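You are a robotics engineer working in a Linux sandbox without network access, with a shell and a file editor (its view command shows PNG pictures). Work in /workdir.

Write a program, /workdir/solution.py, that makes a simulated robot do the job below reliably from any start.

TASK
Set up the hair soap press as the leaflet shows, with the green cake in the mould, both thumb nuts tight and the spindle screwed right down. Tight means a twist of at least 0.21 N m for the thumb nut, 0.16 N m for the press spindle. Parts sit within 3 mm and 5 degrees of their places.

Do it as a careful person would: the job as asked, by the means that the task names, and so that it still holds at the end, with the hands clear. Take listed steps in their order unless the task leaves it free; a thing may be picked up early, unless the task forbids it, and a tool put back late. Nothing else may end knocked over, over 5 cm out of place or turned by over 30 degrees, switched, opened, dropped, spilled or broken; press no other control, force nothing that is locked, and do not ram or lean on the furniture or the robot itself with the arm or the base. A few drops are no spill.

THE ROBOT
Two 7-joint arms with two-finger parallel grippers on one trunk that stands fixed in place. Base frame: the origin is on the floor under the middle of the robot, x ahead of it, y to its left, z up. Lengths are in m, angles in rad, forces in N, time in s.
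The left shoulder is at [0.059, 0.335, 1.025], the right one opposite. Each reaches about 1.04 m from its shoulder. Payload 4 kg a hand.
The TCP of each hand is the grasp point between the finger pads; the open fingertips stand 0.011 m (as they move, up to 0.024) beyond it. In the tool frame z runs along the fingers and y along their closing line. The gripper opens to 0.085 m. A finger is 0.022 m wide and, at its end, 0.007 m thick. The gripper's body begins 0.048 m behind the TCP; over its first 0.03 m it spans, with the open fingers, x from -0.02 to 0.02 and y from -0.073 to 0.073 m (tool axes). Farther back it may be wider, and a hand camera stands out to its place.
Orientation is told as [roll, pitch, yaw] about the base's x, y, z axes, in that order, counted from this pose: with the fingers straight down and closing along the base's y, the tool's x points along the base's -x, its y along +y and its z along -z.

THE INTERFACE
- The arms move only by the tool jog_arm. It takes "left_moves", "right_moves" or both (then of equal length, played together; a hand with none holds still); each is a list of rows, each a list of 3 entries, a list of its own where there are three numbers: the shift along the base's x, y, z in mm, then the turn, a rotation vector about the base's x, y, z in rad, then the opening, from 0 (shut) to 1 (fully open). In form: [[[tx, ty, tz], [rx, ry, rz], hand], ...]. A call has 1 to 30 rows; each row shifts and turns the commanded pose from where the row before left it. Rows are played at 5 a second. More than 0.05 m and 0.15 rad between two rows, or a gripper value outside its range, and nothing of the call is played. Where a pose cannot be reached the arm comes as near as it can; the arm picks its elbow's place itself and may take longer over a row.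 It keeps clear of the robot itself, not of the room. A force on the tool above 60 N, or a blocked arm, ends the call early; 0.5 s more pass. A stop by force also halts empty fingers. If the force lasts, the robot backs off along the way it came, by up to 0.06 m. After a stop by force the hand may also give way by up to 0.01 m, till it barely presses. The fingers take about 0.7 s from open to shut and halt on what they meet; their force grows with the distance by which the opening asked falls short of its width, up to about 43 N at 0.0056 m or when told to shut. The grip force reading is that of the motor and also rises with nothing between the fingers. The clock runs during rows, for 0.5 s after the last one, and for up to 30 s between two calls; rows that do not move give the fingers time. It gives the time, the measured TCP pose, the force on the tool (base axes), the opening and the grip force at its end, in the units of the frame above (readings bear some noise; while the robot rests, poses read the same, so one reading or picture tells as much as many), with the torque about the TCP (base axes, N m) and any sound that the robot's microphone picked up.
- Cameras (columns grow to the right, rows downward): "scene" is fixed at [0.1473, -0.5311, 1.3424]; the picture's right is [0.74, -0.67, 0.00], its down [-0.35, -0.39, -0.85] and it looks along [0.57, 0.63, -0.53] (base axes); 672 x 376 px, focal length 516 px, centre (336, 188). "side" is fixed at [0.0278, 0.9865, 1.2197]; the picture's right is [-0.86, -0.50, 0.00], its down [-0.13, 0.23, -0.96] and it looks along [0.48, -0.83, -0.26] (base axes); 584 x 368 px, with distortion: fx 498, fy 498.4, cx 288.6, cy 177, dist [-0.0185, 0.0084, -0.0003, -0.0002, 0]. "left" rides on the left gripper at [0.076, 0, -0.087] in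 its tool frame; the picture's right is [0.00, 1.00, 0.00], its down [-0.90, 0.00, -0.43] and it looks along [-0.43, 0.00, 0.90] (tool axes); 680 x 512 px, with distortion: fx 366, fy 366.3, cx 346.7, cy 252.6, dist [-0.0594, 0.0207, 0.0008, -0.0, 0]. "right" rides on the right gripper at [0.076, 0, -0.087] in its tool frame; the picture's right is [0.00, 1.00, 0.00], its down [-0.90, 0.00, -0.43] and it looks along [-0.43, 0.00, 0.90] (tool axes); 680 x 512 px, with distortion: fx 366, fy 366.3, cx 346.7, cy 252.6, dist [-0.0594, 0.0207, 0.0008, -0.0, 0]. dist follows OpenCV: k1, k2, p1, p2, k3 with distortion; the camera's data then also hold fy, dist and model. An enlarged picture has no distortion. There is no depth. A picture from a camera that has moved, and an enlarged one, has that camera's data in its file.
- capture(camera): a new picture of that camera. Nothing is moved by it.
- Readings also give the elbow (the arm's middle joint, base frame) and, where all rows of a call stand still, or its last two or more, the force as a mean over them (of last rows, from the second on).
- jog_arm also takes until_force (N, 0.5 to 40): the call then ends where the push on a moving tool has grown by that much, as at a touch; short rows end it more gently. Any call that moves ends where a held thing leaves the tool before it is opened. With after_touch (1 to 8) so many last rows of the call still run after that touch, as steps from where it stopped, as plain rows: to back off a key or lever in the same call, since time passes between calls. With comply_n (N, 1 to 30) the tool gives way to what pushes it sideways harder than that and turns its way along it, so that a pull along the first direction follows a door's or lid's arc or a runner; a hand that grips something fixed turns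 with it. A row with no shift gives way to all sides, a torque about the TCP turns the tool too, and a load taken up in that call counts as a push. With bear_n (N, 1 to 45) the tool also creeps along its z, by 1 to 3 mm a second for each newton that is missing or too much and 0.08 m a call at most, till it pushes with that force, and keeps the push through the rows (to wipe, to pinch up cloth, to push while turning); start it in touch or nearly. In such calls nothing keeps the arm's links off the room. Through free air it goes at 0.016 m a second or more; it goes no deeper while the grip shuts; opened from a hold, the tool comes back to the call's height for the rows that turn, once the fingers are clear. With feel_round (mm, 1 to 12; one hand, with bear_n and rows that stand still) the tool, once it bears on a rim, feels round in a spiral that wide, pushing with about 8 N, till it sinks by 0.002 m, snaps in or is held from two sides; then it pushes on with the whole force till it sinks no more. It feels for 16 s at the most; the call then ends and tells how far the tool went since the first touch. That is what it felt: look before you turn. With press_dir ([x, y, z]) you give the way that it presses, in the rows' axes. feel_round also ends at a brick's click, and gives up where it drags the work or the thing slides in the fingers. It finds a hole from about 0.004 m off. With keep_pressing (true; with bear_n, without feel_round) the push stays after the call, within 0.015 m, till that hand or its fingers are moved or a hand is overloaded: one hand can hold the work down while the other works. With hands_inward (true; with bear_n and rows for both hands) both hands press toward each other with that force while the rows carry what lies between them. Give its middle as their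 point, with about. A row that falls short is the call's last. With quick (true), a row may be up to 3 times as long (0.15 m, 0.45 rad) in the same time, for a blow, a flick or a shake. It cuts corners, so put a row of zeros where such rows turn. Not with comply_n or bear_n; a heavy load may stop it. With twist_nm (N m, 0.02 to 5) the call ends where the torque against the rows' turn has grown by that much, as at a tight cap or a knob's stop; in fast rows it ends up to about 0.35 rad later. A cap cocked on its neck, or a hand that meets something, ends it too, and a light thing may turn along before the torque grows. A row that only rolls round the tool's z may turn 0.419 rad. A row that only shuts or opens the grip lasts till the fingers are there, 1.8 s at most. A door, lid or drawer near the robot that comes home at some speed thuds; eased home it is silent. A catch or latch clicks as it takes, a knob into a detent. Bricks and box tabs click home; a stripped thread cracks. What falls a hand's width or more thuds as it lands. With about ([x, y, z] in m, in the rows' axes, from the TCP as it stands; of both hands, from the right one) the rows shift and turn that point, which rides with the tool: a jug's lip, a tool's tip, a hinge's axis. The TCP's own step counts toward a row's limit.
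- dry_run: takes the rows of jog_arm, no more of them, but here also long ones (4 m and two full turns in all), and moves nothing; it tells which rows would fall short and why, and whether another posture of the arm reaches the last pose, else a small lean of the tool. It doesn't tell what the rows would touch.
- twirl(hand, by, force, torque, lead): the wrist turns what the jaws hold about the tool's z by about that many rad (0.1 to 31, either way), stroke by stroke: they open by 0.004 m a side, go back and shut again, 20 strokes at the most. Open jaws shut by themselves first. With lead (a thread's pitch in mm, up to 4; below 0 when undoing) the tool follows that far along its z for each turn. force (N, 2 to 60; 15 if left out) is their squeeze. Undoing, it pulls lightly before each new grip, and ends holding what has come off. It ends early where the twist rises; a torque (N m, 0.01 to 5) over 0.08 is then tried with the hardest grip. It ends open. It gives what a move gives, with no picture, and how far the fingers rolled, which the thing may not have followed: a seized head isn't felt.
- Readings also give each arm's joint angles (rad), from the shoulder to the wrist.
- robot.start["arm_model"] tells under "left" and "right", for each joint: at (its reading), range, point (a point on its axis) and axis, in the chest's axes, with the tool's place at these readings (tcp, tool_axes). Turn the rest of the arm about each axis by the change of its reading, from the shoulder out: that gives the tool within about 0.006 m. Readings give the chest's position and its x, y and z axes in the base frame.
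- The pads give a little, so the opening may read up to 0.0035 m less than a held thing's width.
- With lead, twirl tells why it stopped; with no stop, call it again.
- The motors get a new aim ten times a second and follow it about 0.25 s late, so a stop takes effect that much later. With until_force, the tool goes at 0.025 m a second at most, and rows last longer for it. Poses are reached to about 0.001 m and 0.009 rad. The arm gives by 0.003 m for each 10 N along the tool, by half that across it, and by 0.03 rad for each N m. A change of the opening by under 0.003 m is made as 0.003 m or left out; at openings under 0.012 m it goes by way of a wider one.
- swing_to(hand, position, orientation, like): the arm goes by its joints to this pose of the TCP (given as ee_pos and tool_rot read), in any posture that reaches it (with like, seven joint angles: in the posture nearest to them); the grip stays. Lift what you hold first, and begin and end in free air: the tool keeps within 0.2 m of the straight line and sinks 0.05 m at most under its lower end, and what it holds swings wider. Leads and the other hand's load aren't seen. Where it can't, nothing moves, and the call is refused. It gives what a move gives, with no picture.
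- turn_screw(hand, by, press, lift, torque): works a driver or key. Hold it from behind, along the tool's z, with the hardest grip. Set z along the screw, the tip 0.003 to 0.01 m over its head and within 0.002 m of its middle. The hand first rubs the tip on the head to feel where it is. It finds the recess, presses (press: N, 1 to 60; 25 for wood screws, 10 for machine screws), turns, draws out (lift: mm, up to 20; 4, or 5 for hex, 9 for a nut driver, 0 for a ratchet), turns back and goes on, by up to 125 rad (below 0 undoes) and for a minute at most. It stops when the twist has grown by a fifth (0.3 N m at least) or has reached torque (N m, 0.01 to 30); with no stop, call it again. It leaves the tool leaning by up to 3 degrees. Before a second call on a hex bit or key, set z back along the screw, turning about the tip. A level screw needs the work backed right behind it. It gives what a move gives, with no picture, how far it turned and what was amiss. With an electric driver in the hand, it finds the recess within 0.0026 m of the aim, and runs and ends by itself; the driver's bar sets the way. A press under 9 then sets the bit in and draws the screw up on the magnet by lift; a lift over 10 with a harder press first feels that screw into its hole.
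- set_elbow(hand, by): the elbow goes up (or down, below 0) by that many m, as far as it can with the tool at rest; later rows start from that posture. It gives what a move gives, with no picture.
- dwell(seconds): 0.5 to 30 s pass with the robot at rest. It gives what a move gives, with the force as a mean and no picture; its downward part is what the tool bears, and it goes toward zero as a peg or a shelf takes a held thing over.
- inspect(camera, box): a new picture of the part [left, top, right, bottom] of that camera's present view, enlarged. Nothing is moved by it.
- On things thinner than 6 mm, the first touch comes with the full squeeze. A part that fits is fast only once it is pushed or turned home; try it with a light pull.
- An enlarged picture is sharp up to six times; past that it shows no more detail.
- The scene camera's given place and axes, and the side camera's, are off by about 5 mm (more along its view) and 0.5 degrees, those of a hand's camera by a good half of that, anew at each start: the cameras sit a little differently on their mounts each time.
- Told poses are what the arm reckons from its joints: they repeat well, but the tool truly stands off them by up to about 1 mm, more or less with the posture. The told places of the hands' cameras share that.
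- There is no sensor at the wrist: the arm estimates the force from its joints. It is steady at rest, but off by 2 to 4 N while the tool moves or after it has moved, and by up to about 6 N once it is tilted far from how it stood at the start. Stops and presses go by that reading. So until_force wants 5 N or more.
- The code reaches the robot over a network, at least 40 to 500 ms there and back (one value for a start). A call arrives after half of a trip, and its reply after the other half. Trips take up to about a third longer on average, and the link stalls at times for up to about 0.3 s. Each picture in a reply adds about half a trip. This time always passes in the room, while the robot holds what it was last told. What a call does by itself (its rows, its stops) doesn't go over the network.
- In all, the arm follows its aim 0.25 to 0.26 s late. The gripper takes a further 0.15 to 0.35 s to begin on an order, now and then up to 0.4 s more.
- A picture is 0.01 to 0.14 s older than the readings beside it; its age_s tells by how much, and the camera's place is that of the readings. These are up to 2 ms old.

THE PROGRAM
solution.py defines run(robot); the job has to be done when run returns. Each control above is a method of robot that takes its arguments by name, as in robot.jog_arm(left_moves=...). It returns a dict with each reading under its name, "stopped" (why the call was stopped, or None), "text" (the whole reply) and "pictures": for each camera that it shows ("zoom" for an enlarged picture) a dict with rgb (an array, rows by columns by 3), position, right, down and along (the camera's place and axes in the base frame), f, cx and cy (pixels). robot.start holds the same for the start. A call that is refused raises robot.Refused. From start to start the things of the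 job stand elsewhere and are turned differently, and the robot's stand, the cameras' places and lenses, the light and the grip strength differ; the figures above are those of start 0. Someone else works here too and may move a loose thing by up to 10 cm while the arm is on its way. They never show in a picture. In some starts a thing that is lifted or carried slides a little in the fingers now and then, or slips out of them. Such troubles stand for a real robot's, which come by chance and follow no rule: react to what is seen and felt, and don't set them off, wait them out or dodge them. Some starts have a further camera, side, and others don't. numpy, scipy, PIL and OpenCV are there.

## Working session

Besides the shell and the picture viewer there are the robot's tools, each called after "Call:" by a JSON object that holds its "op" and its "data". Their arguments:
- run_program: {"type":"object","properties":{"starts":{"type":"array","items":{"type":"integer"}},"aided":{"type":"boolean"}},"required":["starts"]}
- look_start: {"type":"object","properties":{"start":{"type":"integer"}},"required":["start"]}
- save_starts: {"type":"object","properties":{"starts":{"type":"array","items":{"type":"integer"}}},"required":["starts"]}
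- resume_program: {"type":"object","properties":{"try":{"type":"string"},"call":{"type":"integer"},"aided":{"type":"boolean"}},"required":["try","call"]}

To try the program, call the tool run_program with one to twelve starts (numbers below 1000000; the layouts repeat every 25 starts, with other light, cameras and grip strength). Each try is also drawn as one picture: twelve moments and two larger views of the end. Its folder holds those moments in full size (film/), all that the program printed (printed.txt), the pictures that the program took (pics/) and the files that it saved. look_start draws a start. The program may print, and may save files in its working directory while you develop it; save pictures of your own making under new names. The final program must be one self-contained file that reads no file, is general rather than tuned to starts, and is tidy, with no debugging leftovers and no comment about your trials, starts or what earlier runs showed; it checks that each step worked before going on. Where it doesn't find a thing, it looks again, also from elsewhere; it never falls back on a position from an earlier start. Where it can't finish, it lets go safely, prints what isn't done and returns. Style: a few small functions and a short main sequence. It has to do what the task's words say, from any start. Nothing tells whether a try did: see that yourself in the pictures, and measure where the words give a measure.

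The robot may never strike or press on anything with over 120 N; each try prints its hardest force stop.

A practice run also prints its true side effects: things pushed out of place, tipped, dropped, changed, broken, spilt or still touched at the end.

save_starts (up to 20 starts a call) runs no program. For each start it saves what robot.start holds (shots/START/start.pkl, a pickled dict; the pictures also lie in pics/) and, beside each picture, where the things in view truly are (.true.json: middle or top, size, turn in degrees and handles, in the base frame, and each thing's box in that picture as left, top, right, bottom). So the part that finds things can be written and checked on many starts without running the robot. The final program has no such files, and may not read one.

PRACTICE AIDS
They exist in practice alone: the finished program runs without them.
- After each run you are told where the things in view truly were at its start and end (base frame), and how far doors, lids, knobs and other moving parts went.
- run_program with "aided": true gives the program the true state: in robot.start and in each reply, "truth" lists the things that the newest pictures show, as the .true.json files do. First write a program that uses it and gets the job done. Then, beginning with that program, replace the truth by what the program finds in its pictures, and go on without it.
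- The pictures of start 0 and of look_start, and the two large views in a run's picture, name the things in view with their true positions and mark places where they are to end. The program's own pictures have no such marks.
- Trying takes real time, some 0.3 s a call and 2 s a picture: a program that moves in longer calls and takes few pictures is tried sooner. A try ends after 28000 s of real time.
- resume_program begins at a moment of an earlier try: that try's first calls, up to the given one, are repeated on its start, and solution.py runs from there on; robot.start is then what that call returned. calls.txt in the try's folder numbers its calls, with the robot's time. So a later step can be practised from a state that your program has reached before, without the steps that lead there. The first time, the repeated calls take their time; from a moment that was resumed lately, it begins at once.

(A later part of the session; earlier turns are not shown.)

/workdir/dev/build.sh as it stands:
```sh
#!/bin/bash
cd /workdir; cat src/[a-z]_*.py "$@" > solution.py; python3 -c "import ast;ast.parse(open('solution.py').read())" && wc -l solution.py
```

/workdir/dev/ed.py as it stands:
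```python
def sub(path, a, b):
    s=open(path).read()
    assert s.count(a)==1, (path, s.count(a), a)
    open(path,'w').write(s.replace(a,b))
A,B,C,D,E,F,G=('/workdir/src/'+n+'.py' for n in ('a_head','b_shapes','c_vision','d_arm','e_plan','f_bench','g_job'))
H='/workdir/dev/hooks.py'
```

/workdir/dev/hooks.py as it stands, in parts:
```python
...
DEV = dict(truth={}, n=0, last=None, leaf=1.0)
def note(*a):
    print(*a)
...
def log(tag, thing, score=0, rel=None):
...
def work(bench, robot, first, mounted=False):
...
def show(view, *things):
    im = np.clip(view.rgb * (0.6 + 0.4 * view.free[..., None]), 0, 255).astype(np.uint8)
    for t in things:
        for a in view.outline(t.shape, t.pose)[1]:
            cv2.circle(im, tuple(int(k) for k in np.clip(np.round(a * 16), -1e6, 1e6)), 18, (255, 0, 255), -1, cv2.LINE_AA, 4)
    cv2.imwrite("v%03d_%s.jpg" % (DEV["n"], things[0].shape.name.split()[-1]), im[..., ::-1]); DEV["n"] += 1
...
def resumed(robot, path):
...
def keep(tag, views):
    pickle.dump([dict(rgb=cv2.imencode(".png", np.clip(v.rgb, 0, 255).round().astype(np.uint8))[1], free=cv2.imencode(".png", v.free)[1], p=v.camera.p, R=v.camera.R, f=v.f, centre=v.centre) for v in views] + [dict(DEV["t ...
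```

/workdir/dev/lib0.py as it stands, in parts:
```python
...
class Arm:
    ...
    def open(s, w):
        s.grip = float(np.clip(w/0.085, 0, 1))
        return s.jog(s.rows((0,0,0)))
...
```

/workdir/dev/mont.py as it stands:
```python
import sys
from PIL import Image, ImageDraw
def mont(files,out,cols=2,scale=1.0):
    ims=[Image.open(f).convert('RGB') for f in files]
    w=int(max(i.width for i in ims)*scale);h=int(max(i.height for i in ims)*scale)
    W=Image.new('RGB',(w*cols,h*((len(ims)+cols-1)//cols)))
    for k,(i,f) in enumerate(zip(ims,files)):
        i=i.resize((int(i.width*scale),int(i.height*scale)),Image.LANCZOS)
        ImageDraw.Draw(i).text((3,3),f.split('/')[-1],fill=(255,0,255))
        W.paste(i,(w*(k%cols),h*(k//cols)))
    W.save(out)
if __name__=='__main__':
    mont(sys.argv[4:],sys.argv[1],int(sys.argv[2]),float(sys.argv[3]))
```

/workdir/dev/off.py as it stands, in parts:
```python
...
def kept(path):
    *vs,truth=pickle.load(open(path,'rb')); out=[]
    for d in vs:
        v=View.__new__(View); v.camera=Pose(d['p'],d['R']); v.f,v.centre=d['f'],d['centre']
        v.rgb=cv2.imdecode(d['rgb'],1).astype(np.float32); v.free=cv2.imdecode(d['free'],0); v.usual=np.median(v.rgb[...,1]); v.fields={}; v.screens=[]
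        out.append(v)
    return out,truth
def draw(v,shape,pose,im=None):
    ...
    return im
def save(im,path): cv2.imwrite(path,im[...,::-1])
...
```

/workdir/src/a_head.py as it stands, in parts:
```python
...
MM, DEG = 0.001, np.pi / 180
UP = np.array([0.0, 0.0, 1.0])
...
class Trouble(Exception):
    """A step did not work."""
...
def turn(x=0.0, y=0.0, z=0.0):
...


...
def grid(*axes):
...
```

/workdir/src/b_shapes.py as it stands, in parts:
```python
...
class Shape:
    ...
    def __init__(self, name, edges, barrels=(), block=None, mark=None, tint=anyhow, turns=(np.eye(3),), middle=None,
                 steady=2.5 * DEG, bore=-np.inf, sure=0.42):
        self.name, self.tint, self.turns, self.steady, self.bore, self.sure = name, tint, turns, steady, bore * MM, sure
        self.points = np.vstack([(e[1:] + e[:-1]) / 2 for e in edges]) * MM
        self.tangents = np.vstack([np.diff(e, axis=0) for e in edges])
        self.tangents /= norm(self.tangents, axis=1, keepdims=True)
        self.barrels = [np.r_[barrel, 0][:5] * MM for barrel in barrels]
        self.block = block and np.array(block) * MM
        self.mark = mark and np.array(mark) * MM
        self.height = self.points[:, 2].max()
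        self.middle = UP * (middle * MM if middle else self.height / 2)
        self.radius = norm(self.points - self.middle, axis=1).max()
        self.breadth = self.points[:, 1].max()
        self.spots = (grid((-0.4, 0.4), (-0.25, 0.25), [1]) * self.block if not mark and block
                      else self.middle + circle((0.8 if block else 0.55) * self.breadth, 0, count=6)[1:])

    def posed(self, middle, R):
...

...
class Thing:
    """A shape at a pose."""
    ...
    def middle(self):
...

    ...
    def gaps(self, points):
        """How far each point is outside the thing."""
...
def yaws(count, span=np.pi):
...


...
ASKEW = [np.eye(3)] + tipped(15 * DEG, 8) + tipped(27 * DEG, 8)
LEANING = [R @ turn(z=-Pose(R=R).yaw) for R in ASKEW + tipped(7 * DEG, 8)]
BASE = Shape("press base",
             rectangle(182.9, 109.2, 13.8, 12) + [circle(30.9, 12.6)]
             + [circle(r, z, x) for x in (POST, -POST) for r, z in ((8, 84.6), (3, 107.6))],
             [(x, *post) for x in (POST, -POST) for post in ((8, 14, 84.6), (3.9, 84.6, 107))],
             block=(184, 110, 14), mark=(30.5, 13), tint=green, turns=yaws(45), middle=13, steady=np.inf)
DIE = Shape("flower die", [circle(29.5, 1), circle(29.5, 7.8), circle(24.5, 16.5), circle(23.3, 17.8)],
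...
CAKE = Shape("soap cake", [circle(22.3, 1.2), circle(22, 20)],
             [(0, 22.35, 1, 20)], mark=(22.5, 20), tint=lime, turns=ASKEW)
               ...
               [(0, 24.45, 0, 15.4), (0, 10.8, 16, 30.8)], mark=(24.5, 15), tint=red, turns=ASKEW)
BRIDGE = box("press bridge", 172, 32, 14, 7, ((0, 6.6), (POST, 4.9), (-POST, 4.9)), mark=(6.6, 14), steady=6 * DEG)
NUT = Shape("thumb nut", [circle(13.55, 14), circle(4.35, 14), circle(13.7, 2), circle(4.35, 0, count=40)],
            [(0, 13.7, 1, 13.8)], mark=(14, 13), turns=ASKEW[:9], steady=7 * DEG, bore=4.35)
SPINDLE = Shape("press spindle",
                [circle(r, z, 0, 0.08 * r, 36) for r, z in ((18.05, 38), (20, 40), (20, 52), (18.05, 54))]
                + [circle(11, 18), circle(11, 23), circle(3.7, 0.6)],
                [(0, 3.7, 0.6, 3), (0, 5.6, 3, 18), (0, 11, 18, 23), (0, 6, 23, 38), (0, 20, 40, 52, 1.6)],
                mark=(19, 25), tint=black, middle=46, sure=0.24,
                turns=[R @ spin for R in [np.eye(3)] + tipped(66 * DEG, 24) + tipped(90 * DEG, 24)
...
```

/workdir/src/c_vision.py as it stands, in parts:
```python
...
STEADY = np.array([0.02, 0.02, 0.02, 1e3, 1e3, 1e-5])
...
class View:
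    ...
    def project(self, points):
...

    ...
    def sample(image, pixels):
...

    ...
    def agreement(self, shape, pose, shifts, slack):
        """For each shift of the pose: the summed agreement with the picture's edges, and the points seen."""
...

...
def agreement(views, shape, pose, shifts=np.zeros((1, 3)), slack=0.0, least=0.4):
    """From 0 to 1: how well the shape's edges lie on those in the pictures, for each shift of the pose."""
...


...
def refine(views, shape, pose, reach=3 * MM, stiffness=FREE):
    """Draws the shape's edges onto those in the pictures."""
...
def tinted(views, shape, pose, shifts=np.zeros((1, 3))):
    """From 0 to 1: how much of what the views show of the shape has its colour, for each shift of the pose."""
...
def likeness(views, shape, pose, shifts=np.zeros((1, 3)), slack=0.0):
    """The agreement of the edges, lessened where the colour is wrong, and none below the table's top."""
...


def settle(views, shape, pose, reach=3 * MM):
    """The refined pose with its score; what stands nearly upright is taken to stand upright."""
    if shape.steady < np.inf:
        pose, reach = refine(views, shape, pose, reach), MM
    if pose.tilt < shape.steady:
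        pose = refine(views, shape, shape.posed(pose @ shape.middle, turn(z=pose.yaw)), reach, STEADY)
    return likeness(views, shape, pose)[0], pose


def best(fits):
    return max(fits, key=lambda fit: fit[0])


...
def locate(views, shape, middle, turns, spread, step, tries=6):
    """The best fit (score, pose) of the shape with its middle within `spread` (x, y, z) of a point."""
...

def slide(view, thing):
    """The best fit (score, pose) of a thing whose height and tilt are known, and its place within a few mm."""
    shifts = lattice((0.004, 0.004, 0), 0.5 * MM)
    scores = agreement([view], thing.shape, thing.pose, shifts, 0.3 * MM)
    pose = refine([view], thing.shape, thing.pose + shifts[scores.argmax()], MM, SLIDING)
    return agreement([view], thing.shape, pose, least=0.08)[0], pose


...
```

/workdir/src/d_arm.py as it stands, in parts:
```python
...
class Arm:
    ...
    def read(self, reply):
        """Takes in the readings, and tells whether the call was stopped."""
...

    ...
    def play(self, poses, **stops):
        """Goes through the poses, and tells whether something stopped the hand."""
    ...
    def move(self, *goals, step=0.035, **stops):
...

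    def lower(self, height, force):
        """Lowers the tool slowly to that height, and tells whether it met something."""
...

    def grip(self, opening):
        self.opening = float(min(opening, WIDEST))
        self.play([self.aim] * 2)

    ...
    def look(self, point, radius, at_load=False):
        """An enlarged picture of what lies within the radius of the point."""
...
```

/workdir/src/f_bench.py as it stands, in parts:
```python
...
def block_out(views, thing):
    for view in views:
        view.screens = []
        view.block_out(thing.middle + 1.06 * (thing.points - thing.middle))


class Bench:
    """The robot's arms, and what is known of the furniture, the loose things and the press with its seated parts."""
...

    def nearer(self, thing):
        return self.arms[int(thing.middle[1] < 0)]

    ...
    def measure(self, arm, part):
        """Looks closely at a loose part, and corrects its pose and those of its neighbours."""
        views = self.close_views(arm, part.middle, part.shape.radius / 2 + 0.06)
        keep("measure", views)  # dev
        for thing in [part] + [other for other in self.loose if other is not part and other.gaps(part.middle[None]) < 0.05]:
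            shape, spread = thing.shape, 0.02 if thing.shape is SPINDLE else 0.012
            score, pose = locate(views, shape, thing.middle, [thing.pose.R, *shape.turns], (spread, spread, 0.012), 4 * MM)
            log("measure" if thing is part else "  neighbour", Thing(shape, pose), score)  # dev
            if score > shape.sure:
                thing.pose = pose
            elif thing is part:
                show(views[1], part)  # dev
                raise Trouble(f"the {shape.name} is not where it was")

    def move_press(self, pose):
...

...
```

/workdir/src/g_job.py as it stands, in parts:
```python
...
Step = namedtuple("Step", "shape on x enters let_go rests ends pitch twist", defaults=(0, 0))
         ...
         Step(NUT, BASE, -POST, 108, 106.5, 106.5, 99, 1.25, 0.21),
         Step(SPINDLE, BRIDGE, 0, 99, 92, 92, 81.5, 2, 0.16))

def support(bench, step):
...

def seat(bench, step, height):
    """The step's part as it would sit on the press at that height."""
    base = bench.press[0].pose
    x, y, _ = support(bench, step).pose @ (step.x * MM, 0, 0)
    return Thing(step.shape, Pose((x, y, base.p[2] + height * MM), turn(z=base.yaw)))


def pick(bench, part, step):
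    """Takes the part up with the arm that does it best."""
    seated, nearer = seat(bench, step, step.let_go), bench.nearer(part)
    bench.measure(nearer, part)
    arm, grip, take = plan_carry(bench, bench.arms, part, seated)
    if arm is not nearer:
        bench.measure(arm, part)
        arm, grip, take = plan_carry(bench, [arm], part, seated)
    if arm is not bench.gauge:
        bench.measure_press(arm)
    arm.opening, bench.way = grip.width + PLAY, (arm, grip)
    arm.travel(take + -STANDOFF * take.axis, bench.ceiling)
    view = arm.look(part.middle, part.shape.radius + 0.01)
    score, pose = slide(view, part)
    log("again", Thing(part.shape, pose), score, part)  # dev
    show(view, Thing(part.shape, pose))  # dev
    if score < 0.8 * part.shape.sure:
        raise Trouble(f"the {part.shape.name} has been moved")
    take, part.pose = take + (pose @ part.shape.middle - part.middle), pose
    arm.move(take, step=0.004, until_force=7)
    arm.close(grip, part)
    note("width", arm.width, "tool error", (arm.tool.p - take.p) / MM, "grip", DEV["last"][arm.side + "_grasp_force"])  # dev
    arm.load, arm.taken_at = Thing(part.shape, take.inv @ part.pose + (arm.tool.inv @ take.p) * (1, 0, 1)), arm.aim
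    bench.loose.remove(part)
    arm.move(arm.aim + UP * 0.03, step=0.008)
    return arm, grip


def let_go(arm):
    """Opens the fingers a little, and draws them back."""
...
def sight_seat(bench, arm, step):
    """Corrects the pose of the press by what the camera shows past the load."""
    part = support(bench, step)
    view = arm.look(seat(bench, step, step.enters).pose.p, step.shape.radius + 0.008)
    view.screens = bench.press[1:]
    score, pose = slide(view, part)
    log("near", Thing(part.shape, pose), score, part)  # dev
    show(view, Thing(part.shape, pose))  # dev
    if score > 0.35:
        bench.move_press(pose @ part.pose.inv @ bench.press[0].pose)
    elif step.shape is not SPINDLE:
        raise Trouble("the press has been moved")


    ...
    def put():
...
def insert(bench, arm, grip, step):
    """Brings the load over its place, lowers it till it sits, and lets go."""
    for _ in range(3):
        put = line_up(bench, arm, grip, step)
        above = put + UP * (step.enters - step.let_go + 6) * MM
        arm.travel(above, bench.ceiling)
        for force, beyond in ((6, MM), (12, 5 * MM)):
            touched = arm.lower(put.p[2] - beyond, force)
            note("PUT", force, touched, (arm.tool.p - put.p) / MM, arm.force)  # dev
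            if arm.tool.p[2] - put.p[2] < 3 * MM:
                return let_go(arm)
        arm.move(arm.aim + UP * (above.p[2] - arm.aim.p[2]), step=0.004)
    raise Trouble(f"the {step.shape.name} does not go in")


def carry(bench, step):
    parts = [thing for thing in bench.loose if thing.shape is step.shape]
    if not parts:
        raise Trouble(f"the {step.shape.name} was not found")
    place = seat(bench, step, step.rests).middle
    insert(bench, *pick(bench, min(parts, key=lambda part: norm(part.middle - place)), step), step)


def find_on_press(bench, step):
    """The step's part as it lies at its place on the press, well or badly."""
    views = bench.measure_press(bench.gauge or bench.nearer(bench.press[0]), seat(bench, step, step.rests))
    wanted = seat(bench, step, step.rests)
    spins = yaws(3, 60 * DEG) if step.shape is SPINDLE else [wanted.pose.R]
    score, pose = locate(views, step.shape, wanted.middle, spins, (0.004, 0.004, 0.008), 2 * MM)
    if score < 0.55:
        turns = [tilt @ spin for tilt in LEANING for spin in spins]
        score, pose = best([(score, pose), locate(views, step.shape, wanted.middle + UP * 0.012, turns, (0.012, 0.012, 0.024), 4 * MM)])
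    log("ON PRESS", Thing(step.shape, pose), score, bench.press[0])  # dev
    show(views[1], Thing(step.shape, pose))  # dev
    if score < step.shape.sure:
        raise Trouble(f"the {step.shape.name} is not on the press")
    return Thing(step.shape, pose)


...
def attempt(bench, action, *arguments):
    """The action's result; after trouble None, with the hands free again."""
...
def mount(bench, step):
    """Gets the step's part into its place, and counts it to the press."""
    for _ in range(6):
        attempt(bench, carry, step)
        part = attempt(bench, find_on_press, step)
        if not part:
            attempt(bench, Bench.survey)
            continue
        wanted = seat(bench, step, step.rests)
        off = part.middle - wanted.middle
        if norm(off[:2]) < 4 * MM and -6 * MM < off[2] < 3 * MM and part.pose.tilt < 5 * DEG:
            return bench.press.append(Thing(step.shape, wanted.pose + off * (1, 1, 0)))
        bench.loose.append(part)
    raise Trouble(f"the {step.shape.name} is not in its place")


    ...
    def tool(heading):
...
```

```bash
cd /workdir/dev && cat > /tmp/e.py <<'EOF'
from ed import *
# shapes: no per-shape steady angle
sub(B, """                 steady=2.5 * DEG, bore=-np.inf, sure=0.42):
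        self.name, self.tint, self.turns, self.steady, self.bore, self.sure = name, tint, turns, steady, bore * MM, sure""",
"""                 bore=-np.inf, sure=0.42):
        self.name, self.tint, self.turns, self.bore, self.sure = name, tint, turns, bore * MM, sure""")
sub(B, ", middle=13, steady=np.inf)", ", middle=13)")
sub(B, ", mark=(6.6, 14), steady=6 * DEG)", ", mark=(6.6, 14))")
sub(B, "turns=ASKEW[:9], steady=7 * DEG, bore=4.35)", "turns=ASKEW[:9], bore=4.35)")
sub(C, '''    """The refined pose with its score; what stands nearly upright is taken to stand upright."""
    if shape.steady < np.inf:
        pose, reach = refine(views, shape, pose, reach), MM
    if pose.tilt < shape.steady:
        pose = refine(views, shape, shape.posed(pose @ shape.middle, turn(z=pose.yaw)), reach, STEADY)
    return likeness(views, shape, pose)[0], pose


def best(fits):
    return max(fits, key=lambda fit: fit[0])
''', '''    """The refined fit (score, pose); a thing is taken to stand upright unless it fits clearly better askew."""
    fits = []
    if shape is not BASE:
        pose, reach = refine(views, shape, pose, reach), MM
        fits.append((0.92 * likeness(views, shape, pose)[0], pose))
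    if pose.tilt < 12 * DEG:
        pose = refine(views, shape, shape.posed(pose @ shape.middle, turn(z=pose.yaw)), reach, STEADY)
        fits.append((likeness(views, shape, pose)[0], pose))
    return best(fits)


def best(fits):
    return max(fits, key=lambda fit: fit[0])
''')
sub(C, '''def slide(view, thing):''', '''def pinpoint(views, thing):
    """The best fit (score, pose) of a thing near the place where it was seen."""
    shape, spread = thing.shape, 0.02 if thing.shape is SPINDLE else 0.012
    score, pose = locate(views, shape, thing.middle, [thing.pose.R, *shape.turns], (spread, spread, 0.012), 4 * MM)
    if shape is not SPINDLE:
        return score, pose
    turns = [turn(z=angle * DEG) @ pose.R @ spin for angle in (-8, 0, 8) for spin in yaws(6, 60 * DEG)]
    return best([(score, pose), locate(views, shape, pose @ shape.middle, turns, (0.006,) * 3, 2 * MM)])


def slide(view, thing):''')
sub(F, '''        view.block_out(thing.middle + 1.06 * (thing.points - thing.middle))''',
'''        view.block_out(*(thing.points + 2.5 * MM * corner for corner in grid(*[(-1, 1)] * 3)))''')
sub(F, '''        for thing in [part] + [other for other in self.loose if other is not part and other.gaps(part.middle[None]) < 0.05]:
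            shape, spread = thing.shape, 0.02 if thing.shape is SPINDLE else 0.012
            score, pose = locate(views, shape, thing.middle, [thing.pose.R, *shape.turns], (spread, spread, 0.012), 4 * MM)
            log("measure" if thing is part else "  neighbour", Thing(shape, pose), score)  # dev
            if score > shape.sure:
                thing.pose = pose
            elif thing is part:
                show(views[1], part)  # dev
                raise Trouble(f"the {shape.name} is not where it was")
''', '''        for thing in [part] + self.neighbours(part):
            score, pose = pinpoint(views, thing)
            log("measure" if thing is part else "  neighbour", Thing(thing.shape, pose), score)  # dev
            if score > thing.shape.sure:
                thing.pose = pose
            elif thing is part:
                show(views[1], part)  # dev
                raise Trouble(f"the {part.shape.name} is not where it was")
''')
sub(F, '''    def nearer(self, thing):''', '''    def neighbours(self, part):
        return [thing for thing in self.loose if thing is not part and thing.gaps(part.middle[None])[0] < 0.05]

    def lying(self, shape):
        return [thing for thing in self.loose if thing.shape is shape]

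    def nearer(self, thing):''')
sub(G, "Step(SPINDLE, BRIDGE, 0, 99, 92, 92, 81.5, 2, 0.16))", "Step(SPINDLE, BRIDGE, 0, 99, 91.5, 91, 81, 1.75, 0.16))")
sub(G, '''    x, y, _ = support(bench, step).pose @ (step.x * MM, 0, 0)''',
'''    x, y, _ = (base if step.shape is CAKE else support(bench, step).pose) @ (step.x * MM, 0, 0)''')
sub(G, '''    view = arm.look(part.middle, part.shape.radius + 0.01)
    score, pose = slide(view, part)
    log("again", Thing(part.shape, pose), score, part)  # dev
    show(view, Thing(part.shape, pose))  # dev
    if score < 0.8 * part.shape.sure:
        raise Trouble(f"the {part.shape.name} has been moved")
    take, part.pose = take + (pose @ part.shape.middle - part.middle), pose
    arm.move(take, step=0.004, until_force=7)
''', '''    take = take + sight_part(bench, arm, part)
    arm.move(take, step=0.004, until_force=7)
''')
sub(G, '''def pick(bench, part, step):''', '''def sight_part(bench, arm, part):
    """Sees that the part still lies before the fingers, corrects its pose, and gives the correction."""
    view = arm.look(part.middle, part.shape.radius + 0.01)
    view.screens = bench.neighbours(part) + bench.press
    score, pose = slide(view, part)
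    log("again %.2f" % tinted([view], part.shape, pose)[0], Thing(part.shape, pose), score, part)  # dev
    show(view, Thing(part.shape, pose))  # dev
    keep("again", [view])  # dev
    if score * (0.4 + 0.6 * tinted([view], part.shape, pose)[0]) < 0.55 * part.shape.sure:
        raise Trouble(f"the {part.shape.name} has been moved")
    shift = (pose @ part.shape.middle - part.middle) * (score > 0.45)
    part.pose += shift
    return shift


def pick(bench, part, step):''')
sub(G, '''    part = support(bench, step)
    view = arm.look(seat(bench, step, step.enters).pose.p, step.shape.radius + 0.008)
''', '''    part = support(bench, step)
    radius = (BRIDGE if step.shape is SPINDLE else step.shape).radius + 0.008
    view = arm.look(seat(bench, step, step.enters).pose.p, radius)
''')
sub(G, '''    if score > 0.35:
        bench.move_press(pose @ part.pose.inv @ bench.press[0].pose)
    elif step.shape is not SPINDLE:
        raise Trouble("the press has been moved")
''', '''    keep("near", [view])  # dev
    if score < 0.3:
        raise Trouble("the press has been moved")
    bench.move_press(pose @ part.pose.inv @ bench.press[0].pose)
''')
sub(G, '''        for force, beyond in ((6, MM), (12, 5 * MM)):
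            touched = arm.lower(put.p[2] - beyond, force)
            note("PUT", force, touched, (arm.tool.p - put.p) / MM, arm.force)  # dev
            if arm.tool.p[2] - put.p[2] < 3 * MM:
                return let_go(arm)
''', '''        touched = arm.lower(put.p[2] - MM, 6)
        note("PUT", touched, (arm.tool.p - put.p) / MM, arm.force)  # dev
        if arm.tool.p[2] - put.p[2] > 3 * MM:
            arm.feel_down()
            note("FELT", (arm.tool.p - put.p) / MM, arm.force, DEV["last"]["text"][:400])  # dev
        if arm.tool.p[2] - put.p[2] < 3 * MM:
            return let_go(arm)
''')
sub(G, "        touched = arm.lower(put.p[2] - MM, 6)\n        note(\"PUT\", touched, ", "        arm.lower(put.p[2] - MM, 6)\n        note(\"PUT\", bool(DEV[\"last\"].get(\"stopped\")), ")
sub(D, '''    def grip(self, opening):''', '''    def feel_down(self):
        """Bears down lightly, and feels round till the load sinks into its place."""
        self.play([self.aim] * 2, bear_n=8, feel_round=4, press_dir=[0, 0, -1])
        self.aim = self.tool

    def grip(self, opening):''')
sub(G, '''    parts = [thing for thing in bench.loose if thing.shape is step.shape]
    if not parts:
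        raise Trouble(f"the {step.shape.name} was not found")
    place = seat(bench, step, step.rests).middle
    insert(bench, *pick(bench, min(parts, key=lambda part: norm(part.middle - place)), step), step)
''', '''    """Takes the nearest part of the step's kind to its place."""
    if not bench.lying(step.shape):
        raise Trouble(f"the {step.shape.name} was not found")
    place = seat(bench, step, step.rests).middle
    part = min(bench.lying(step.shape), key=lambda part: norm(part.middle - place))
    insert(bench, *pick(bench, part, step), step)
    return True
''')
sub(G, '''    wanted = seat(bench, step, step.rests)
    spins = yaws(3, 60 * DEG) if step.shape is SPINDLE else [wanted.pose.R]
    score, pose = locate(views, step.shape, wanted.middle, spins, (0.004, 0.004, 0.008), 2 * MM)
    if score < 0.55:
        turns = [tilt @ spin for tilt in LEANING for spin in spins]
        score, pose = best([(score, pose), locate(views, step.shape, wanted.middle + UP * 0.012, turns, (0.012, 0.012, 0.024), 4 * MM)])
    log("ON PRESS", Thing(step.shape, pose), score, bench.press[0])  # dev
    show(views[1], Thing(step.shape, pose))  # dev
    if score < step.shape.sure:
''', '''    wanted = seat(bench, step, (step.rests + step.ends) / 2)
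    spins = yaws(3, 60 * DEG) if step.shape is SPINDLE else [wanted.pose.R]
    score, pose = locate(views, step.shape, wanted.middle, spins, (0.004, 0.004, 0.006), 2 * MM)
    if score < 0.55:
        turns = [tilt @ spin for tilt in LEANING for spin in spins]
        askew = locate(views, step.shape, wanted.middle + UP * 0.02, turns, (0.012, 0.012, 0.02), 4 * MM)
        score, pose = best([(score, pose), askew])
    log("ON PRESS", Thing(step.shape, pose), score, bench.press[0])  # dev
    show(views[1], Thing(step.shape, pose))  # dev
    if score < step.shape.sure or pose.p[2] < seat(bench, step, step.ends - 6).pose.p[2]:
''')
sub(G, '''        attempt(bench, carry, step)
        part = attempt(bench, find_on_press, step)
        if not part:
            attempt(bench, Bench.survey)
            continue
        wanted = seat(bench, step, step.rests)
        off = part.middle - wanted.middle
        if norm(off[:2]) < 4 * MM and -6 * MM < off[2] < 3 * MM and part.pose.tilt < 5 * DEG:
            return bench.press.append(Thing(step.shape, wanted.pose + off * (1, 1, 0)))
        bench.loose.append(part)
''', '''        placed = attempt(bench, carry, step)
        part, wanted = attempt(bench, find_on_press, step), seat(bench, step, step.rests)
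        if part:
            off = part.middle - wanted.middle
            if norm(off[:2]) < 4 * MM and off[2] < 3 * MM and part.pose.tilt < 5 * DEG:
                return bench.press.append(Thing(step.shape, wanted.pose + off * (1, 1, 0)))
        if not (placed and part):
            attempt(bench, Bench.survey)
        if part and (placed or not bench.lying(step.shape)):
            bench.loose.append(part)
''')
EOF
python3 /tmp/e.py 2>&1 || (cd /workdir/dev && PYTHONPATH=. python3 /tmp/e.py); grep -n "steady" ../src/*.py
```

```text
Traceback (most recent call last):
  File "/tmp/e.py", line 1, in <module>
    from ed import *
ModuleNotFoundError: No module named 'ed'
```

```bash
cd /workdir && cat > dev/r1.py <<'EOF'

_run, _line_up = run, line_up
def run(robot):
    global line_up
    if robot.start["time"] < 1:
        return _run(robot)
    offs = [np.array([0.003, 0.003, 0])]
    line_up = lambda *a: _line_up(*a) + (offs.pop() if offs else 0)
    bench, robot = resumed(robot, "/workdir/runs/030_start0/state8.pkl")
    work(bench, robot, 7)
EOF
dev/build.sh dev/hooks.py dev/r1.py
```

```text
1254 solution.py
```

Call:
{"op": "resume_program", "data": {"try": "030_start0", "call": 414, "aided": true}}

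```text
start 0: the program ran to its end; ended at 1838 s after 239 calls; force stops 0; side effects: none; picture: runs/031_start0/film.png
truly, at the start (base frame, m): press base middle [0.714, -0.005, 0.808], turned -88.0 degrees; flower die middle [0.552, 0.172, 0.763], turned 88.0 degrees; mould ring middle [0.719, 0.179, 0.776], turned -90.0 degrees; soap cake middle [0.52, 0.066, 0.765], turned -153.0 degrees; press piston middle [0.729, 0.267, 0.77], turned -54.0 degrees; press bridge middle [0.588, 0.024, 0.761], turned -90.0 degrees; thumb nut middle [0.585, -0.125, 0.761], turned -5.0 degrees; thumb nut middle [0.591, -0.186, 0.761], turned 134.0 degrees; press spindle middle [0.717, -0.242, 0.766], turned -162.0 degrees; shampoo bar middle [0.638, -0.29, 0.755], turned -94.0 degrees
truly, at the end (base frame, m): press base middle [0.713, -0.005, 0.808], turned -88.0 degrees; flower die middle [0.714, -0.006, 0.772], turned 94.0 degrees; mould ring middle [0.714, -0.006, 0.793], turned -110.0 degrees; soap cake middle [0.714, -0.007, 0.792], turned -164.0 degrees; press piston middle [0.714, -0.006, 0.819], turned -76.0 degrees; press bridge middle [0.714, -0.005, 0.846], turned -88.0 degrees; thumb nut middle [0.711, 0.065, 0.86], turned 1.0 degrees; thumb nut middle [0.716, -0.075, 0.86], turned 118.0 degrees; press spindle middle [0.714, -0.005, 0.862], turned 16.0 degrees; green mailer left front ear middle [0.572, -0.48, 0.746], turned to -0.0 degrees (shut 90.0, open 0.0); green mailer front wall middle [0.57, -0.6, 0.746], turned to 0.0 degrees (shut 90.0, open 0.0); green mailer left outer wall middle [0.658, -0.47, 0.746], turned to -0.0 degrees (shut 90.0, open 0.0); green mailer left wall top middle [0.658, -0.435, 0.746], turned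 to 0.0 degrees (shut 90.0, open 0.0); green mailer left inner wall middle [0.658, -0.401, 0.746], turned to 0.0 degrees (shut 90.0, open 0.0); green mailer middle [0.658, -0.6, 0.746], turned -90.0 degrees; green mailer left back ear middle [0.745, -0.48, 0.746], turned to 0.0 degrees (shut 90.0, open 0.0)
truly, parts that move: green mailer left inner wall turns from 90 (shut) to 0 (open) degrees: 0 at the start, 0 to 0 on the way, 0 at the end; green mailer left front ear turns from 90 (shut) to 0 (open) degrees: -0 at the start, -0 to -0 on the way, -0 at the end; green mailer left wall top turns from 90 (shut) to 0 (open) degrees: 0 at the start, 0 to 0 on the way, 0 at the end; green mailer left outer wall turns from 90 (shut) to 0 (open) degrees: -0 at the start, -0 to -0 on the way, -0 at the end; green mailer front wall turns from 90 (shut) to 0 (open) degrees: 0 at the start, 0 to 0 on the way, 0 at the end; green mailer right front ear turns from 90 (shut) to 0 (open) degrees: -0 at the start, -0 to -0 on the way, -0 at the end; green mailer left back ear turns from 90 (shut) to 0 (open) degrees: 0 at the start, 0 to 0 on the way, 0 at the end
7 z 9.5 [ 2.1  4.7 -0.6]
  stroke 100 stop 0 at 0.37 z 9.0 [ 2.   2.8 -0.6]
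  stroke 100 stop 0 at 0.37 z 8.6 [ 1.1  3.5 -0.3]
  stroke 100 stop 0 at 0.37 z 8.1 [-0.4  3.1 -1.9]
  stroke 100 stop 0 at 0.37 z 7.6 [0.2 1.1 1. ]
  stroke 100 stop 0 at 0.37 z 7.1 [0.  4.7 0.3]
  stroke 100 stop 0 at 0.37 z 6.6 [ 1.8  1.  -1.8]
  stroke 100 stop 0 at 0.37 z 6.1 [ 0.8  4.2 -1.3]
  stroke 100 stop 0 at 0.37 z 5.6 [ 1.2  2.8 -3. ]
  stroke 100 stop 0 at 0.37 z 5.1 [-0.6  3.2 -2.3]
  stroke 100 stop 0 at 0.37 z 4.7 [ 0.6  2.7 -2.2]
  stroke 100 stop 0 at 0.37 z 4.2 [ 0.1  3.6 -1.5]
  stroke 100 stop 0 at 0.37 z 3.7 [-0.1  3.3 -2.7]
  stroke 100 stop 0 at 0.37 z 3.2 [ 0.7  3.3 -3. ]
  stroke 100 stop 0 at 0.37 z 2.7 [1.7 3.2 0. ]
  stroke 100 stop 0 at 0.37 z 2.2 [-0.3  3.9  0.2]
  stroke 100 stop 0 at 0.37 z 1.7 [-0.4  4.2 -1.3]
  stroke 100 stop 0 at 0.37 z 1.3 [ 1.9  3.5 -1. ]
  stroke 100 stop 0 at 0.37 z 0.8 [ 0.8  4.  -2.5]
  stroke 100 stop 0 at 0.37 z 0.3 [ 0.6  4.3 -1. ]
  stroke 100 stop 0 at 0.37 z 0.0 [ 0.9  3.5 -0.8]
   [stop 214] stopped in row 8 (right hand): the torque grew by the amount asked; the commanded pose is now the measured one
  stroke 51 stop 1 at 0.37 z 0.0 [-1.2  4.5 -3.4]
   [stop 218] stopped in row 3 (right hand): the torque grew by the amount asked; the commanded pose is now the measured one
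  stroke 11 stop 1 at 0.37 z 0.0 [-2.3  4.7 -2.6]
   [stop 222] stopped in row 3 (right hand): the torque grew by the amount asked; the commanded pose is now the measured one
  stroke 5 stop 1 at 0.37 z 0.0 [-2.8  5.7 -1.4]
   [stop 226] stopped in row 2 (right hand): the torque grew by the amount asked; the commanded pose is now the measured one
  stroke 2 stop 1 at 0.19 z 0.0 [-2.4  5.9 -1.7]
   [stop 230] stopped in row 2 (right hand): the torque grew by the amount asked; the commanded pose is now the measured one
  stroke 1 stop 1 at 0.19 z 0.0 [-5.3  5.4 -2. ]
base press base 0.49 [714  -5 807] tilt 0.0 err [ 0.9  0.3 -0.7] tilt 0 rel [-0.3 -0.5 -0.4] yaw -0.15
ON PRESS press spindle 0.53 [714  -5 862] tilt 0.0 err [0.1 0.  0.2] tilt 0 rel [-0.3 -0.1 81.6] yaw -46.21
=== checkpoint 9 calls 239 time 1838.0 real 704 cpu 128
TRUE {'base': [[0.0, 0.0, 0.0, 0]], 'die': [[1.0, -1.0, -36.0, 0]], 'ring': [[1.0, -1.0, -15.0, 0]], 'cake': [[1.0, -2.0, -16.0, 0]], 'piston': [[1.0, -1.0, 11.0, 0]], 'bridge': [[1.0, 0.0, 38.0, 0]], 'nut': [[-2.0, 70.0, 52.0, 0], [3.0, -70.0, 52.0, 0]], 'spindle': [[1.0, 0.0, 54.0, 0]], 'board': [[65.0, 28.0, -59.0, 0]]}
```

```bash
cd /workdir && grep -v "^  stroke\|joints\|^survey" runs/031_start0/printed.txt | cut -c1-600 | head -60; ls runs/031_start0
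```

```text
=== checkpoint 8 calls 0 time 1119.1 real 0 cpu 1
measure press spindle 0.33 [ 717 -242  767] tilt 89.7 err [-0.1  0.2  0.7] tilt 90
  neighbour hair oil carton 0.74 [ 760 -285  751] tilt 0.0 err [ 1.7 -0.  -5.4] tilt 0
plan press spindle cost 1.55 right grip 11 lean 60 [ 31.51  -0.14 -74.8 ]
base press base 0.44 [714  -4 808] tilt 0.0 err [-0.   0.5  0.1] tilt 0 rel [-0.1  0.1  0.3] yaw 0.05
again 0.00 press spindle 0.16 [ 715 -240  767] tilt 89.7 err [-1.6  2.1  0.7] tilt 90 rel [-1.  -1.1 -2.2] yaw -0.00
Trouble: the press spindle has been moved.
base press base 0.45 [714  -4 808] tilt 0.0 err [0.2 0.7 0.2] tilt 0 rel [ 0.2 -0.3  0.1] yaw -0.01
ON PRESS press spindle 0.07 [725   3 884] tilt 23.7 err [  8.  244.7 118.2] tilt 90 rel [ 14.4 -18.5 105.1] yaw -94.12
Trouble: the press spindle is not on the press.
measure press spindle 0.34 [ 717 -242  766] tilt 90.9 err [-0.1  0.1  0.5] tilt 90
  neighbour hair oil carton 0.79 [ 758 -285  754] tilt 0.0 err [ 0.4  0.4 -1.8] tilt 0
plan press spindle cost 1.76 right grip 13 lean 70 [ 25.06  -8.62 -75.26]
base press base 0.49 [714  -5 808] tilt 0.0 err [ 0.2  0.3 -0.3] tilt 0 rel [-0.1 -0.5  0. ] yaw -0.05
again 0.00 press spindle 0.26 [ 716 -244  766] tilt 90.9 err [-0.7 -1.8  0.5] tilt 90 rel [0.5 0.2 1.7] yaw 0.02
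Trouble: the press spindle has been moved.
base press base 0.47 [714  -5 807] tilt 0.0 err [ 0.1  0.5 -0.7] tilt 0 rel [ 0.2  0.  -0.5] yaw 0.05
ON PRESS press spindle 0.07 [720   3 868] tilt 26.2 err [  2.6 244.7 102.3] tilt 90 rel [ 15.7 -13.8  90.6] yaw -50.99
Trouble: the press spindle is not on the press.
measure press spindle 0.13 [ 730 -250  774] tilt 0.0 err [13.  -8.4  7.6] tilt 90
Trouble: the press spindle is not where it was.
base press base 0.47 [714  -5 808] tilt 0.0 err [0.1 0.2 0. ] tilt 0 rel [ 0.1 -0.4  0.6] yaw 0.04
ON PRESS press spindle 0.07 [725   2 883] tilt 24.5 err [  8.4 244.3 117.4] tilt 90 rel [ 14.6 -19.4 104.6] yaw -92.47
Trouble: the press spindle is not on the press.
measure press spindle 0.34 [ 717 -241  764] tilt 91.2 err [ 0.2  0.6 -2.1] tilt 90
  neighbour hair oil carton 0.80 [ 759 -284  753] tilt 0.0 err [ 0.7  0.6 -2.6] tilt 0
plan press spindle cost 1.98 right grip 15 lean 80 [ 15.16 -10.12 -77.19]
base press base 0.41 [714  -4 807] tilt 0.0 err [-0.2  0.7 -0.9] tilt 0 rel [-0.1  0.2 -0.5] yaw 0.13
again 0.17 press spindle 0.33 [ 716 -239  764] tilt 91.2 err [-0.6  2.6 -2.1] tilt 90 rel [ 0.2  0.2 -2.1] yaw 0.02
width 0.0413 tool error [ 0.5  -0.45  1.26] grip 42.5
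put cost 0.00 [ 30.32 -74.03  -4.67]
load load 0.59 shift [ 0.19 -0.05 -2.42] tilt [0.   1.17 0.02] width 0.0413  TRUE [-0.3  -0.31 -1.96] tilt 1 vs 0.2
put cost 0.00 [ 39.43 -68.26   3.26]
load load 0.61 shift [0.   0.03 0.01] tilt [ 0.02 -0.07  0.09] width 0.0413  TRUE [ 0.03 -0.03  0.13] tilt 0 vs 0.1
near press bridge 0.44 [715  -3 845] tilt 0.0 err [ 1.1  1.9 -0.7] tilt 0 rel [ 1.1 -1.2 -0. ] yaw -0.38
put cost 0.00 [ 39.02 -68.57   2.93]
PUT True [ 0.54 -0.09  8.04] [-2.2  6.1  0.3]
   [stop 115] stopped in row 2 (right hand): it sank and bears again, or is held from two sides; the commanded pose is now the measured one
FELT [-2.46 -4.59  0.94] [ 2.4  9.6 -0.8] time: 1488.2
left_ee_pos: [0.5201, 0.4998, 1.0299]
left_tool_rot: [-0.007, 0.002, -2.796]
left_force: [-0.7, -1.2, -1.7]
left_mean force: [-0.71, -1.12, -1.7]
left_torque: [0.21, 0.01, 0.18]
left_grip_width: 0.0847
left_grasp_force: 0.0
left_joint angles: [-0.541, 0.469, -0.309, 1.321, 0.147, 1.37, -0.112]
left_elbow: [0.2191, 0.432, 1.4008]
right_ee_pos: [0.7035, -0.0116, 0.8946]
right_tool_rot: 
base press base 0.44 [714  -4 808] tilt 0.0 err [-0.   0.8  0.1] tilt 0 rel [-1.   1.   1.1] yaw 0.24
ON PRESS press spindle 0.53 [714  -5 873] tilt 0.0 err [0.1 0.2 1.1] tilt 0 rel [-0.5 -0.1 91.7] yaw -108.75
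=== checkpoint 9t calls 121 time 1499.5 real 360 cpu 118
TRUE {'base': [[0.0, 0.0, 0.0, 0]], 'die': [[1.0, -1.0, -36.0, 0]], 'ring': [[0.0, -1.0, -15.0, 0]], 'cake': [[0.0, -2.0, -16.0, 0]], 'piston': [[0.0, -1.0, 11.0, 0]], 'bridge': [[0.0, 0.0, 38.0, 0]], 'nut': [[-3.0, 70.0, 52.0, 0], [2.0, -70.0, 52.0, 0]], 'spindle': [[0.0, 0.0, 64.0, 0]], 'board': [[64.0, 28.0, -59.0, 0]]}
strokes right lean 12 [ 76.84 -23.16]
base press base 0.43 [713  -4 808] tilt 0.0 err [-0.6  0.6 -0.3] tilt 0 rel [-0.2  0.5 -0.5] yaw 0.05
ON PRESS press spindle 0.51 [714  -4 871] tilt 0.0 err [-0.   0.5 -0.6] tilt 0 rel [-0.1 -0.5 90.5] yaw -49.17
   [stop 214] stopped in row 8 (right hand): the torque grew by the amount asked; the commanded pose is now the measured one
   [stop 218] stopped in row 3 (right hand): the torque grew by the amount asked; the commanded pose is now the measured one
   [stop 222] stopped in row 3 (right hand): the torque grew by the amount asked; the commanded pose is now the measured one
calls.txt
film
film.png
k000_measure.pkl
k001_press.pkl
k003_again.pkl
k004_press.pkl
k006_survey.pkl
k007_measure.pkl
k008_press.pkl
k010_again.pkl
k011_press.pkl
k013_survey.pkl
k014_measure.pkl
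k016_press.pkl
k018_survey.pkl
k019_measure.pkl
k020_press.pkl
k022_again.pkl
k023_load.pkl
k025_load.pkl
k028_near.pkl
k029_press.pkl
k031_press.pkl
k033_press.pkl
pics
printed.txt
solution.py
state8.pkl
state9.pkl
state9t.pkl
v002_spindle.jpg
v005_spindle.jpg
v009_spindle.jpg
v012_spindle.jpg
v015_spindle.jpg
v017_spindle.jpg
v021_spindle.jpg
v024_spindle.jpg
v026_spindle.jpg
v027_bridge.jpg
v030_spindle.jpg
v032_spindle.jpg
v034_spindle.jpg
```

```bash
cd /workdir/runs/031_start0 && python3 ../../dev/mont.py /tmp/m.jpg 3 0.75 v002_spindle.jpg v009_spindle.jpg v021_spindle.jpg v015_spindle.jpg v026_spindle.jpg v027_bridge.jpg; grep "^survey.*spindle" printed.txt
```

```text
survey press spindle 0.28 [ 717 -242  766] tilt 90.3 err [ 0.2  0.3 -0.4] tilt 90
survey press spindle 0.18 [ 732 -257  768] tilt 66.8 err [ 15.4 -14.6   1.6] tilt 90
survey press spindle 0.28 [ 718 -241  766] tilt 90.6 err [ 0.5  0.9 -0.2] tilt 90
```

View /tmp/m.jpg

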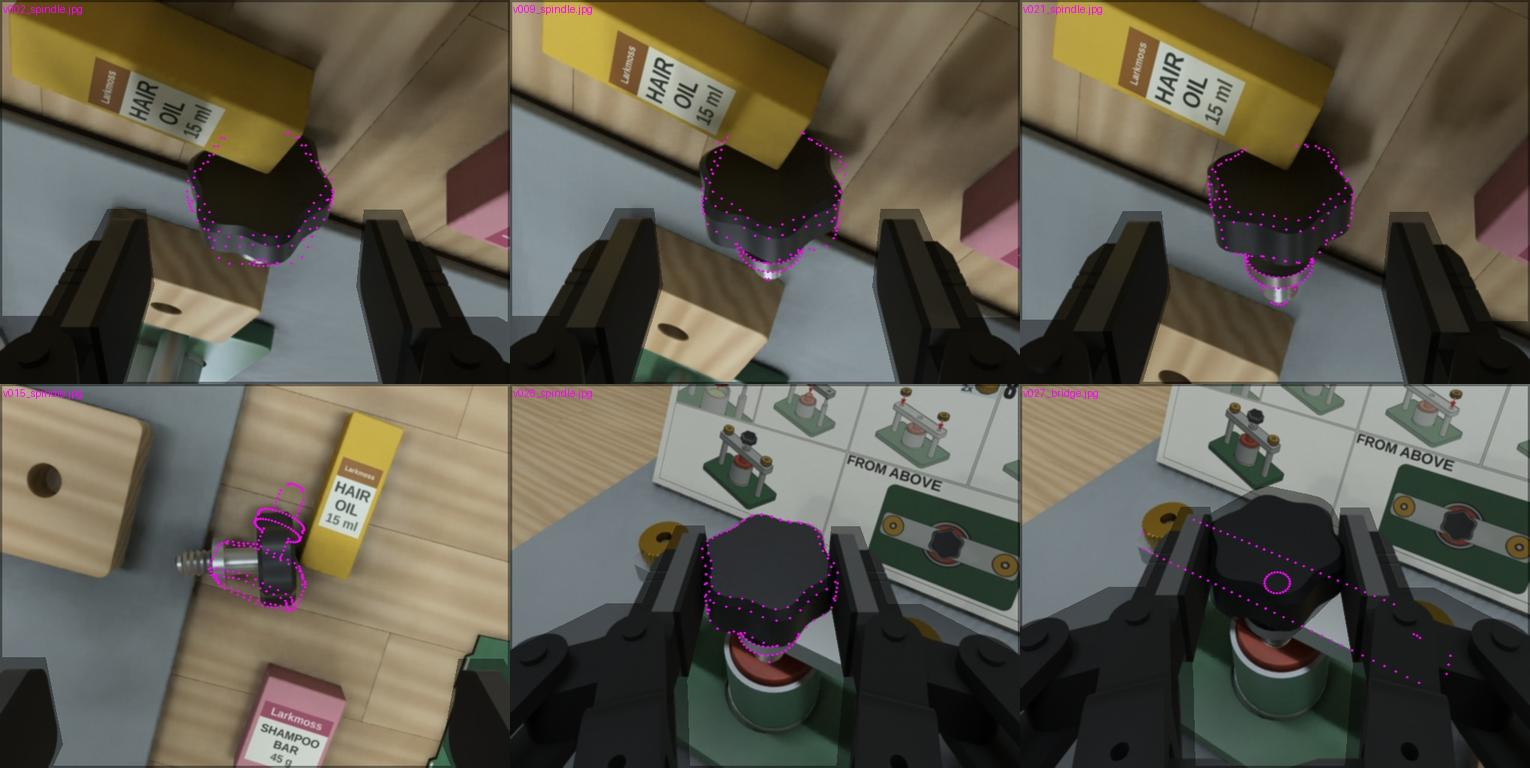

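```bash
cd /workdir && cat > /tmp/t.py <<'EOF'
exec(open('/workdir/dev/off.py').read())
V,T=kept('/workdir/runs/031_start0/k014_measure.pkl')
t=T['press spindle'][0]; print(t)
V0,_=kept('/workdir/runs/031_start0/k007_measure.pkl')
mid=np.array([.717,-.242,.766])
sc,pose=pinpoint(V0,Thing(SPINDLE,SPINDLE.posed(mid+[0,-.019,0],np.eye(3))))
print(sc,pose@SPINDLE.middle,pose.axis, agreement(V0,SPINDLE,pose),tinted(V0,SPINDLE,pose))
print('in failing views',agreement(V,SPINDLE,pose),tinted(V,SPINDLE,pose))
for v in V+V0:
    px=v.project(pose@SPINDLE.spots)[0]
    print(v.usual, v.sample(v.rgb,px[None])[0].round().tolist())
for name in ('k003','k010','k022'):
    A,_=kept(f'/workdir/runs/031_start0/{name}_again.pkl'); v=A[0]
    print(name,v.usual, v.sample(v.rgb,v.project(pose@SPINDLE.spots)[0][None])[0].round().tolist())
save(np.hstack([draw(v,SPINDLE,pose) for v in V+V0[:1]]),'/tmp/m.jpg')
EOF
python3 /tmp/t.py
```

```text
{'name': 'press spindle', 'centre': [0.717, -0.242, 0.766], 'size': [0.042, 0.042, 0.054], 'yaw': -162.0, 'tilt': 90, 'foot_top_z': [0.744, 0.789]}
0.3381378456398293 [ 0.72 -0.26  0.77] [ 0.31 -0.95 -0.02] [0.41] [0.83]
in failing views [0.38] [0.83]
134.0 [[93.0, 99.0, 102.0], [48.0, 51.0, 52.0], [44.0, 47.0, 48.0], [34.0, 33.0, 32.0], [79.0, 85.0, 87.0], [69.0, 74.0, 76.0]]
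125.0 [[40.0, 42.0, 42.0], [48.0, 51.0, 52.0], [56.0, 60.0, 61.0], [56.0, 60.0, 61.0], [49.0, 52.0, 54.0], [44.0, 46.0, 46.0]]
135.0 [[91.0, 97.0, 101.0], [49.0, 52.0, 54.0], [41.0, 44.0, 45.0], [34.0, 32.0, 31.0], [73.0, 78.0, 81.0], [69.0, 74.0, 77.0]]
126.0 [[45.0, 48.0, 50.0], [73.0, 78.0, 80.0], [68.0, 73.0, 75.0], [59.0, 63.0, 65.0], [65.0, 69.0, 72.0], [64.0, 69.0, 72.0]]
k003 84.0 [[27.0, 24.0, 14.0], [30.0, 26.0, 16.0], [27.0, 24.0, 15.0], [21.0, 18.0, 10.0], [125.0, 106.0, 44.0], [18.0, 15.0, 7.0]]
k010 90.0 [[27.0, 23.0, 15.0], [29.0, 26.0, 19.0], [28.0, 24.0, 15.0], [22.0, 20.0, 12.0], [18.0, 14.0, 6.0], [20.0, 17.0, 7.0]]
k022 83.0 [[26.0, 22.0, 13.0], [25.0, 26.0, 24.0], [25.0, 21.0, 12.0], [20.0, 16.0, 8.0], [17.0, 13.0, 5.0], [19.0, 15.0, 6.0]]
```

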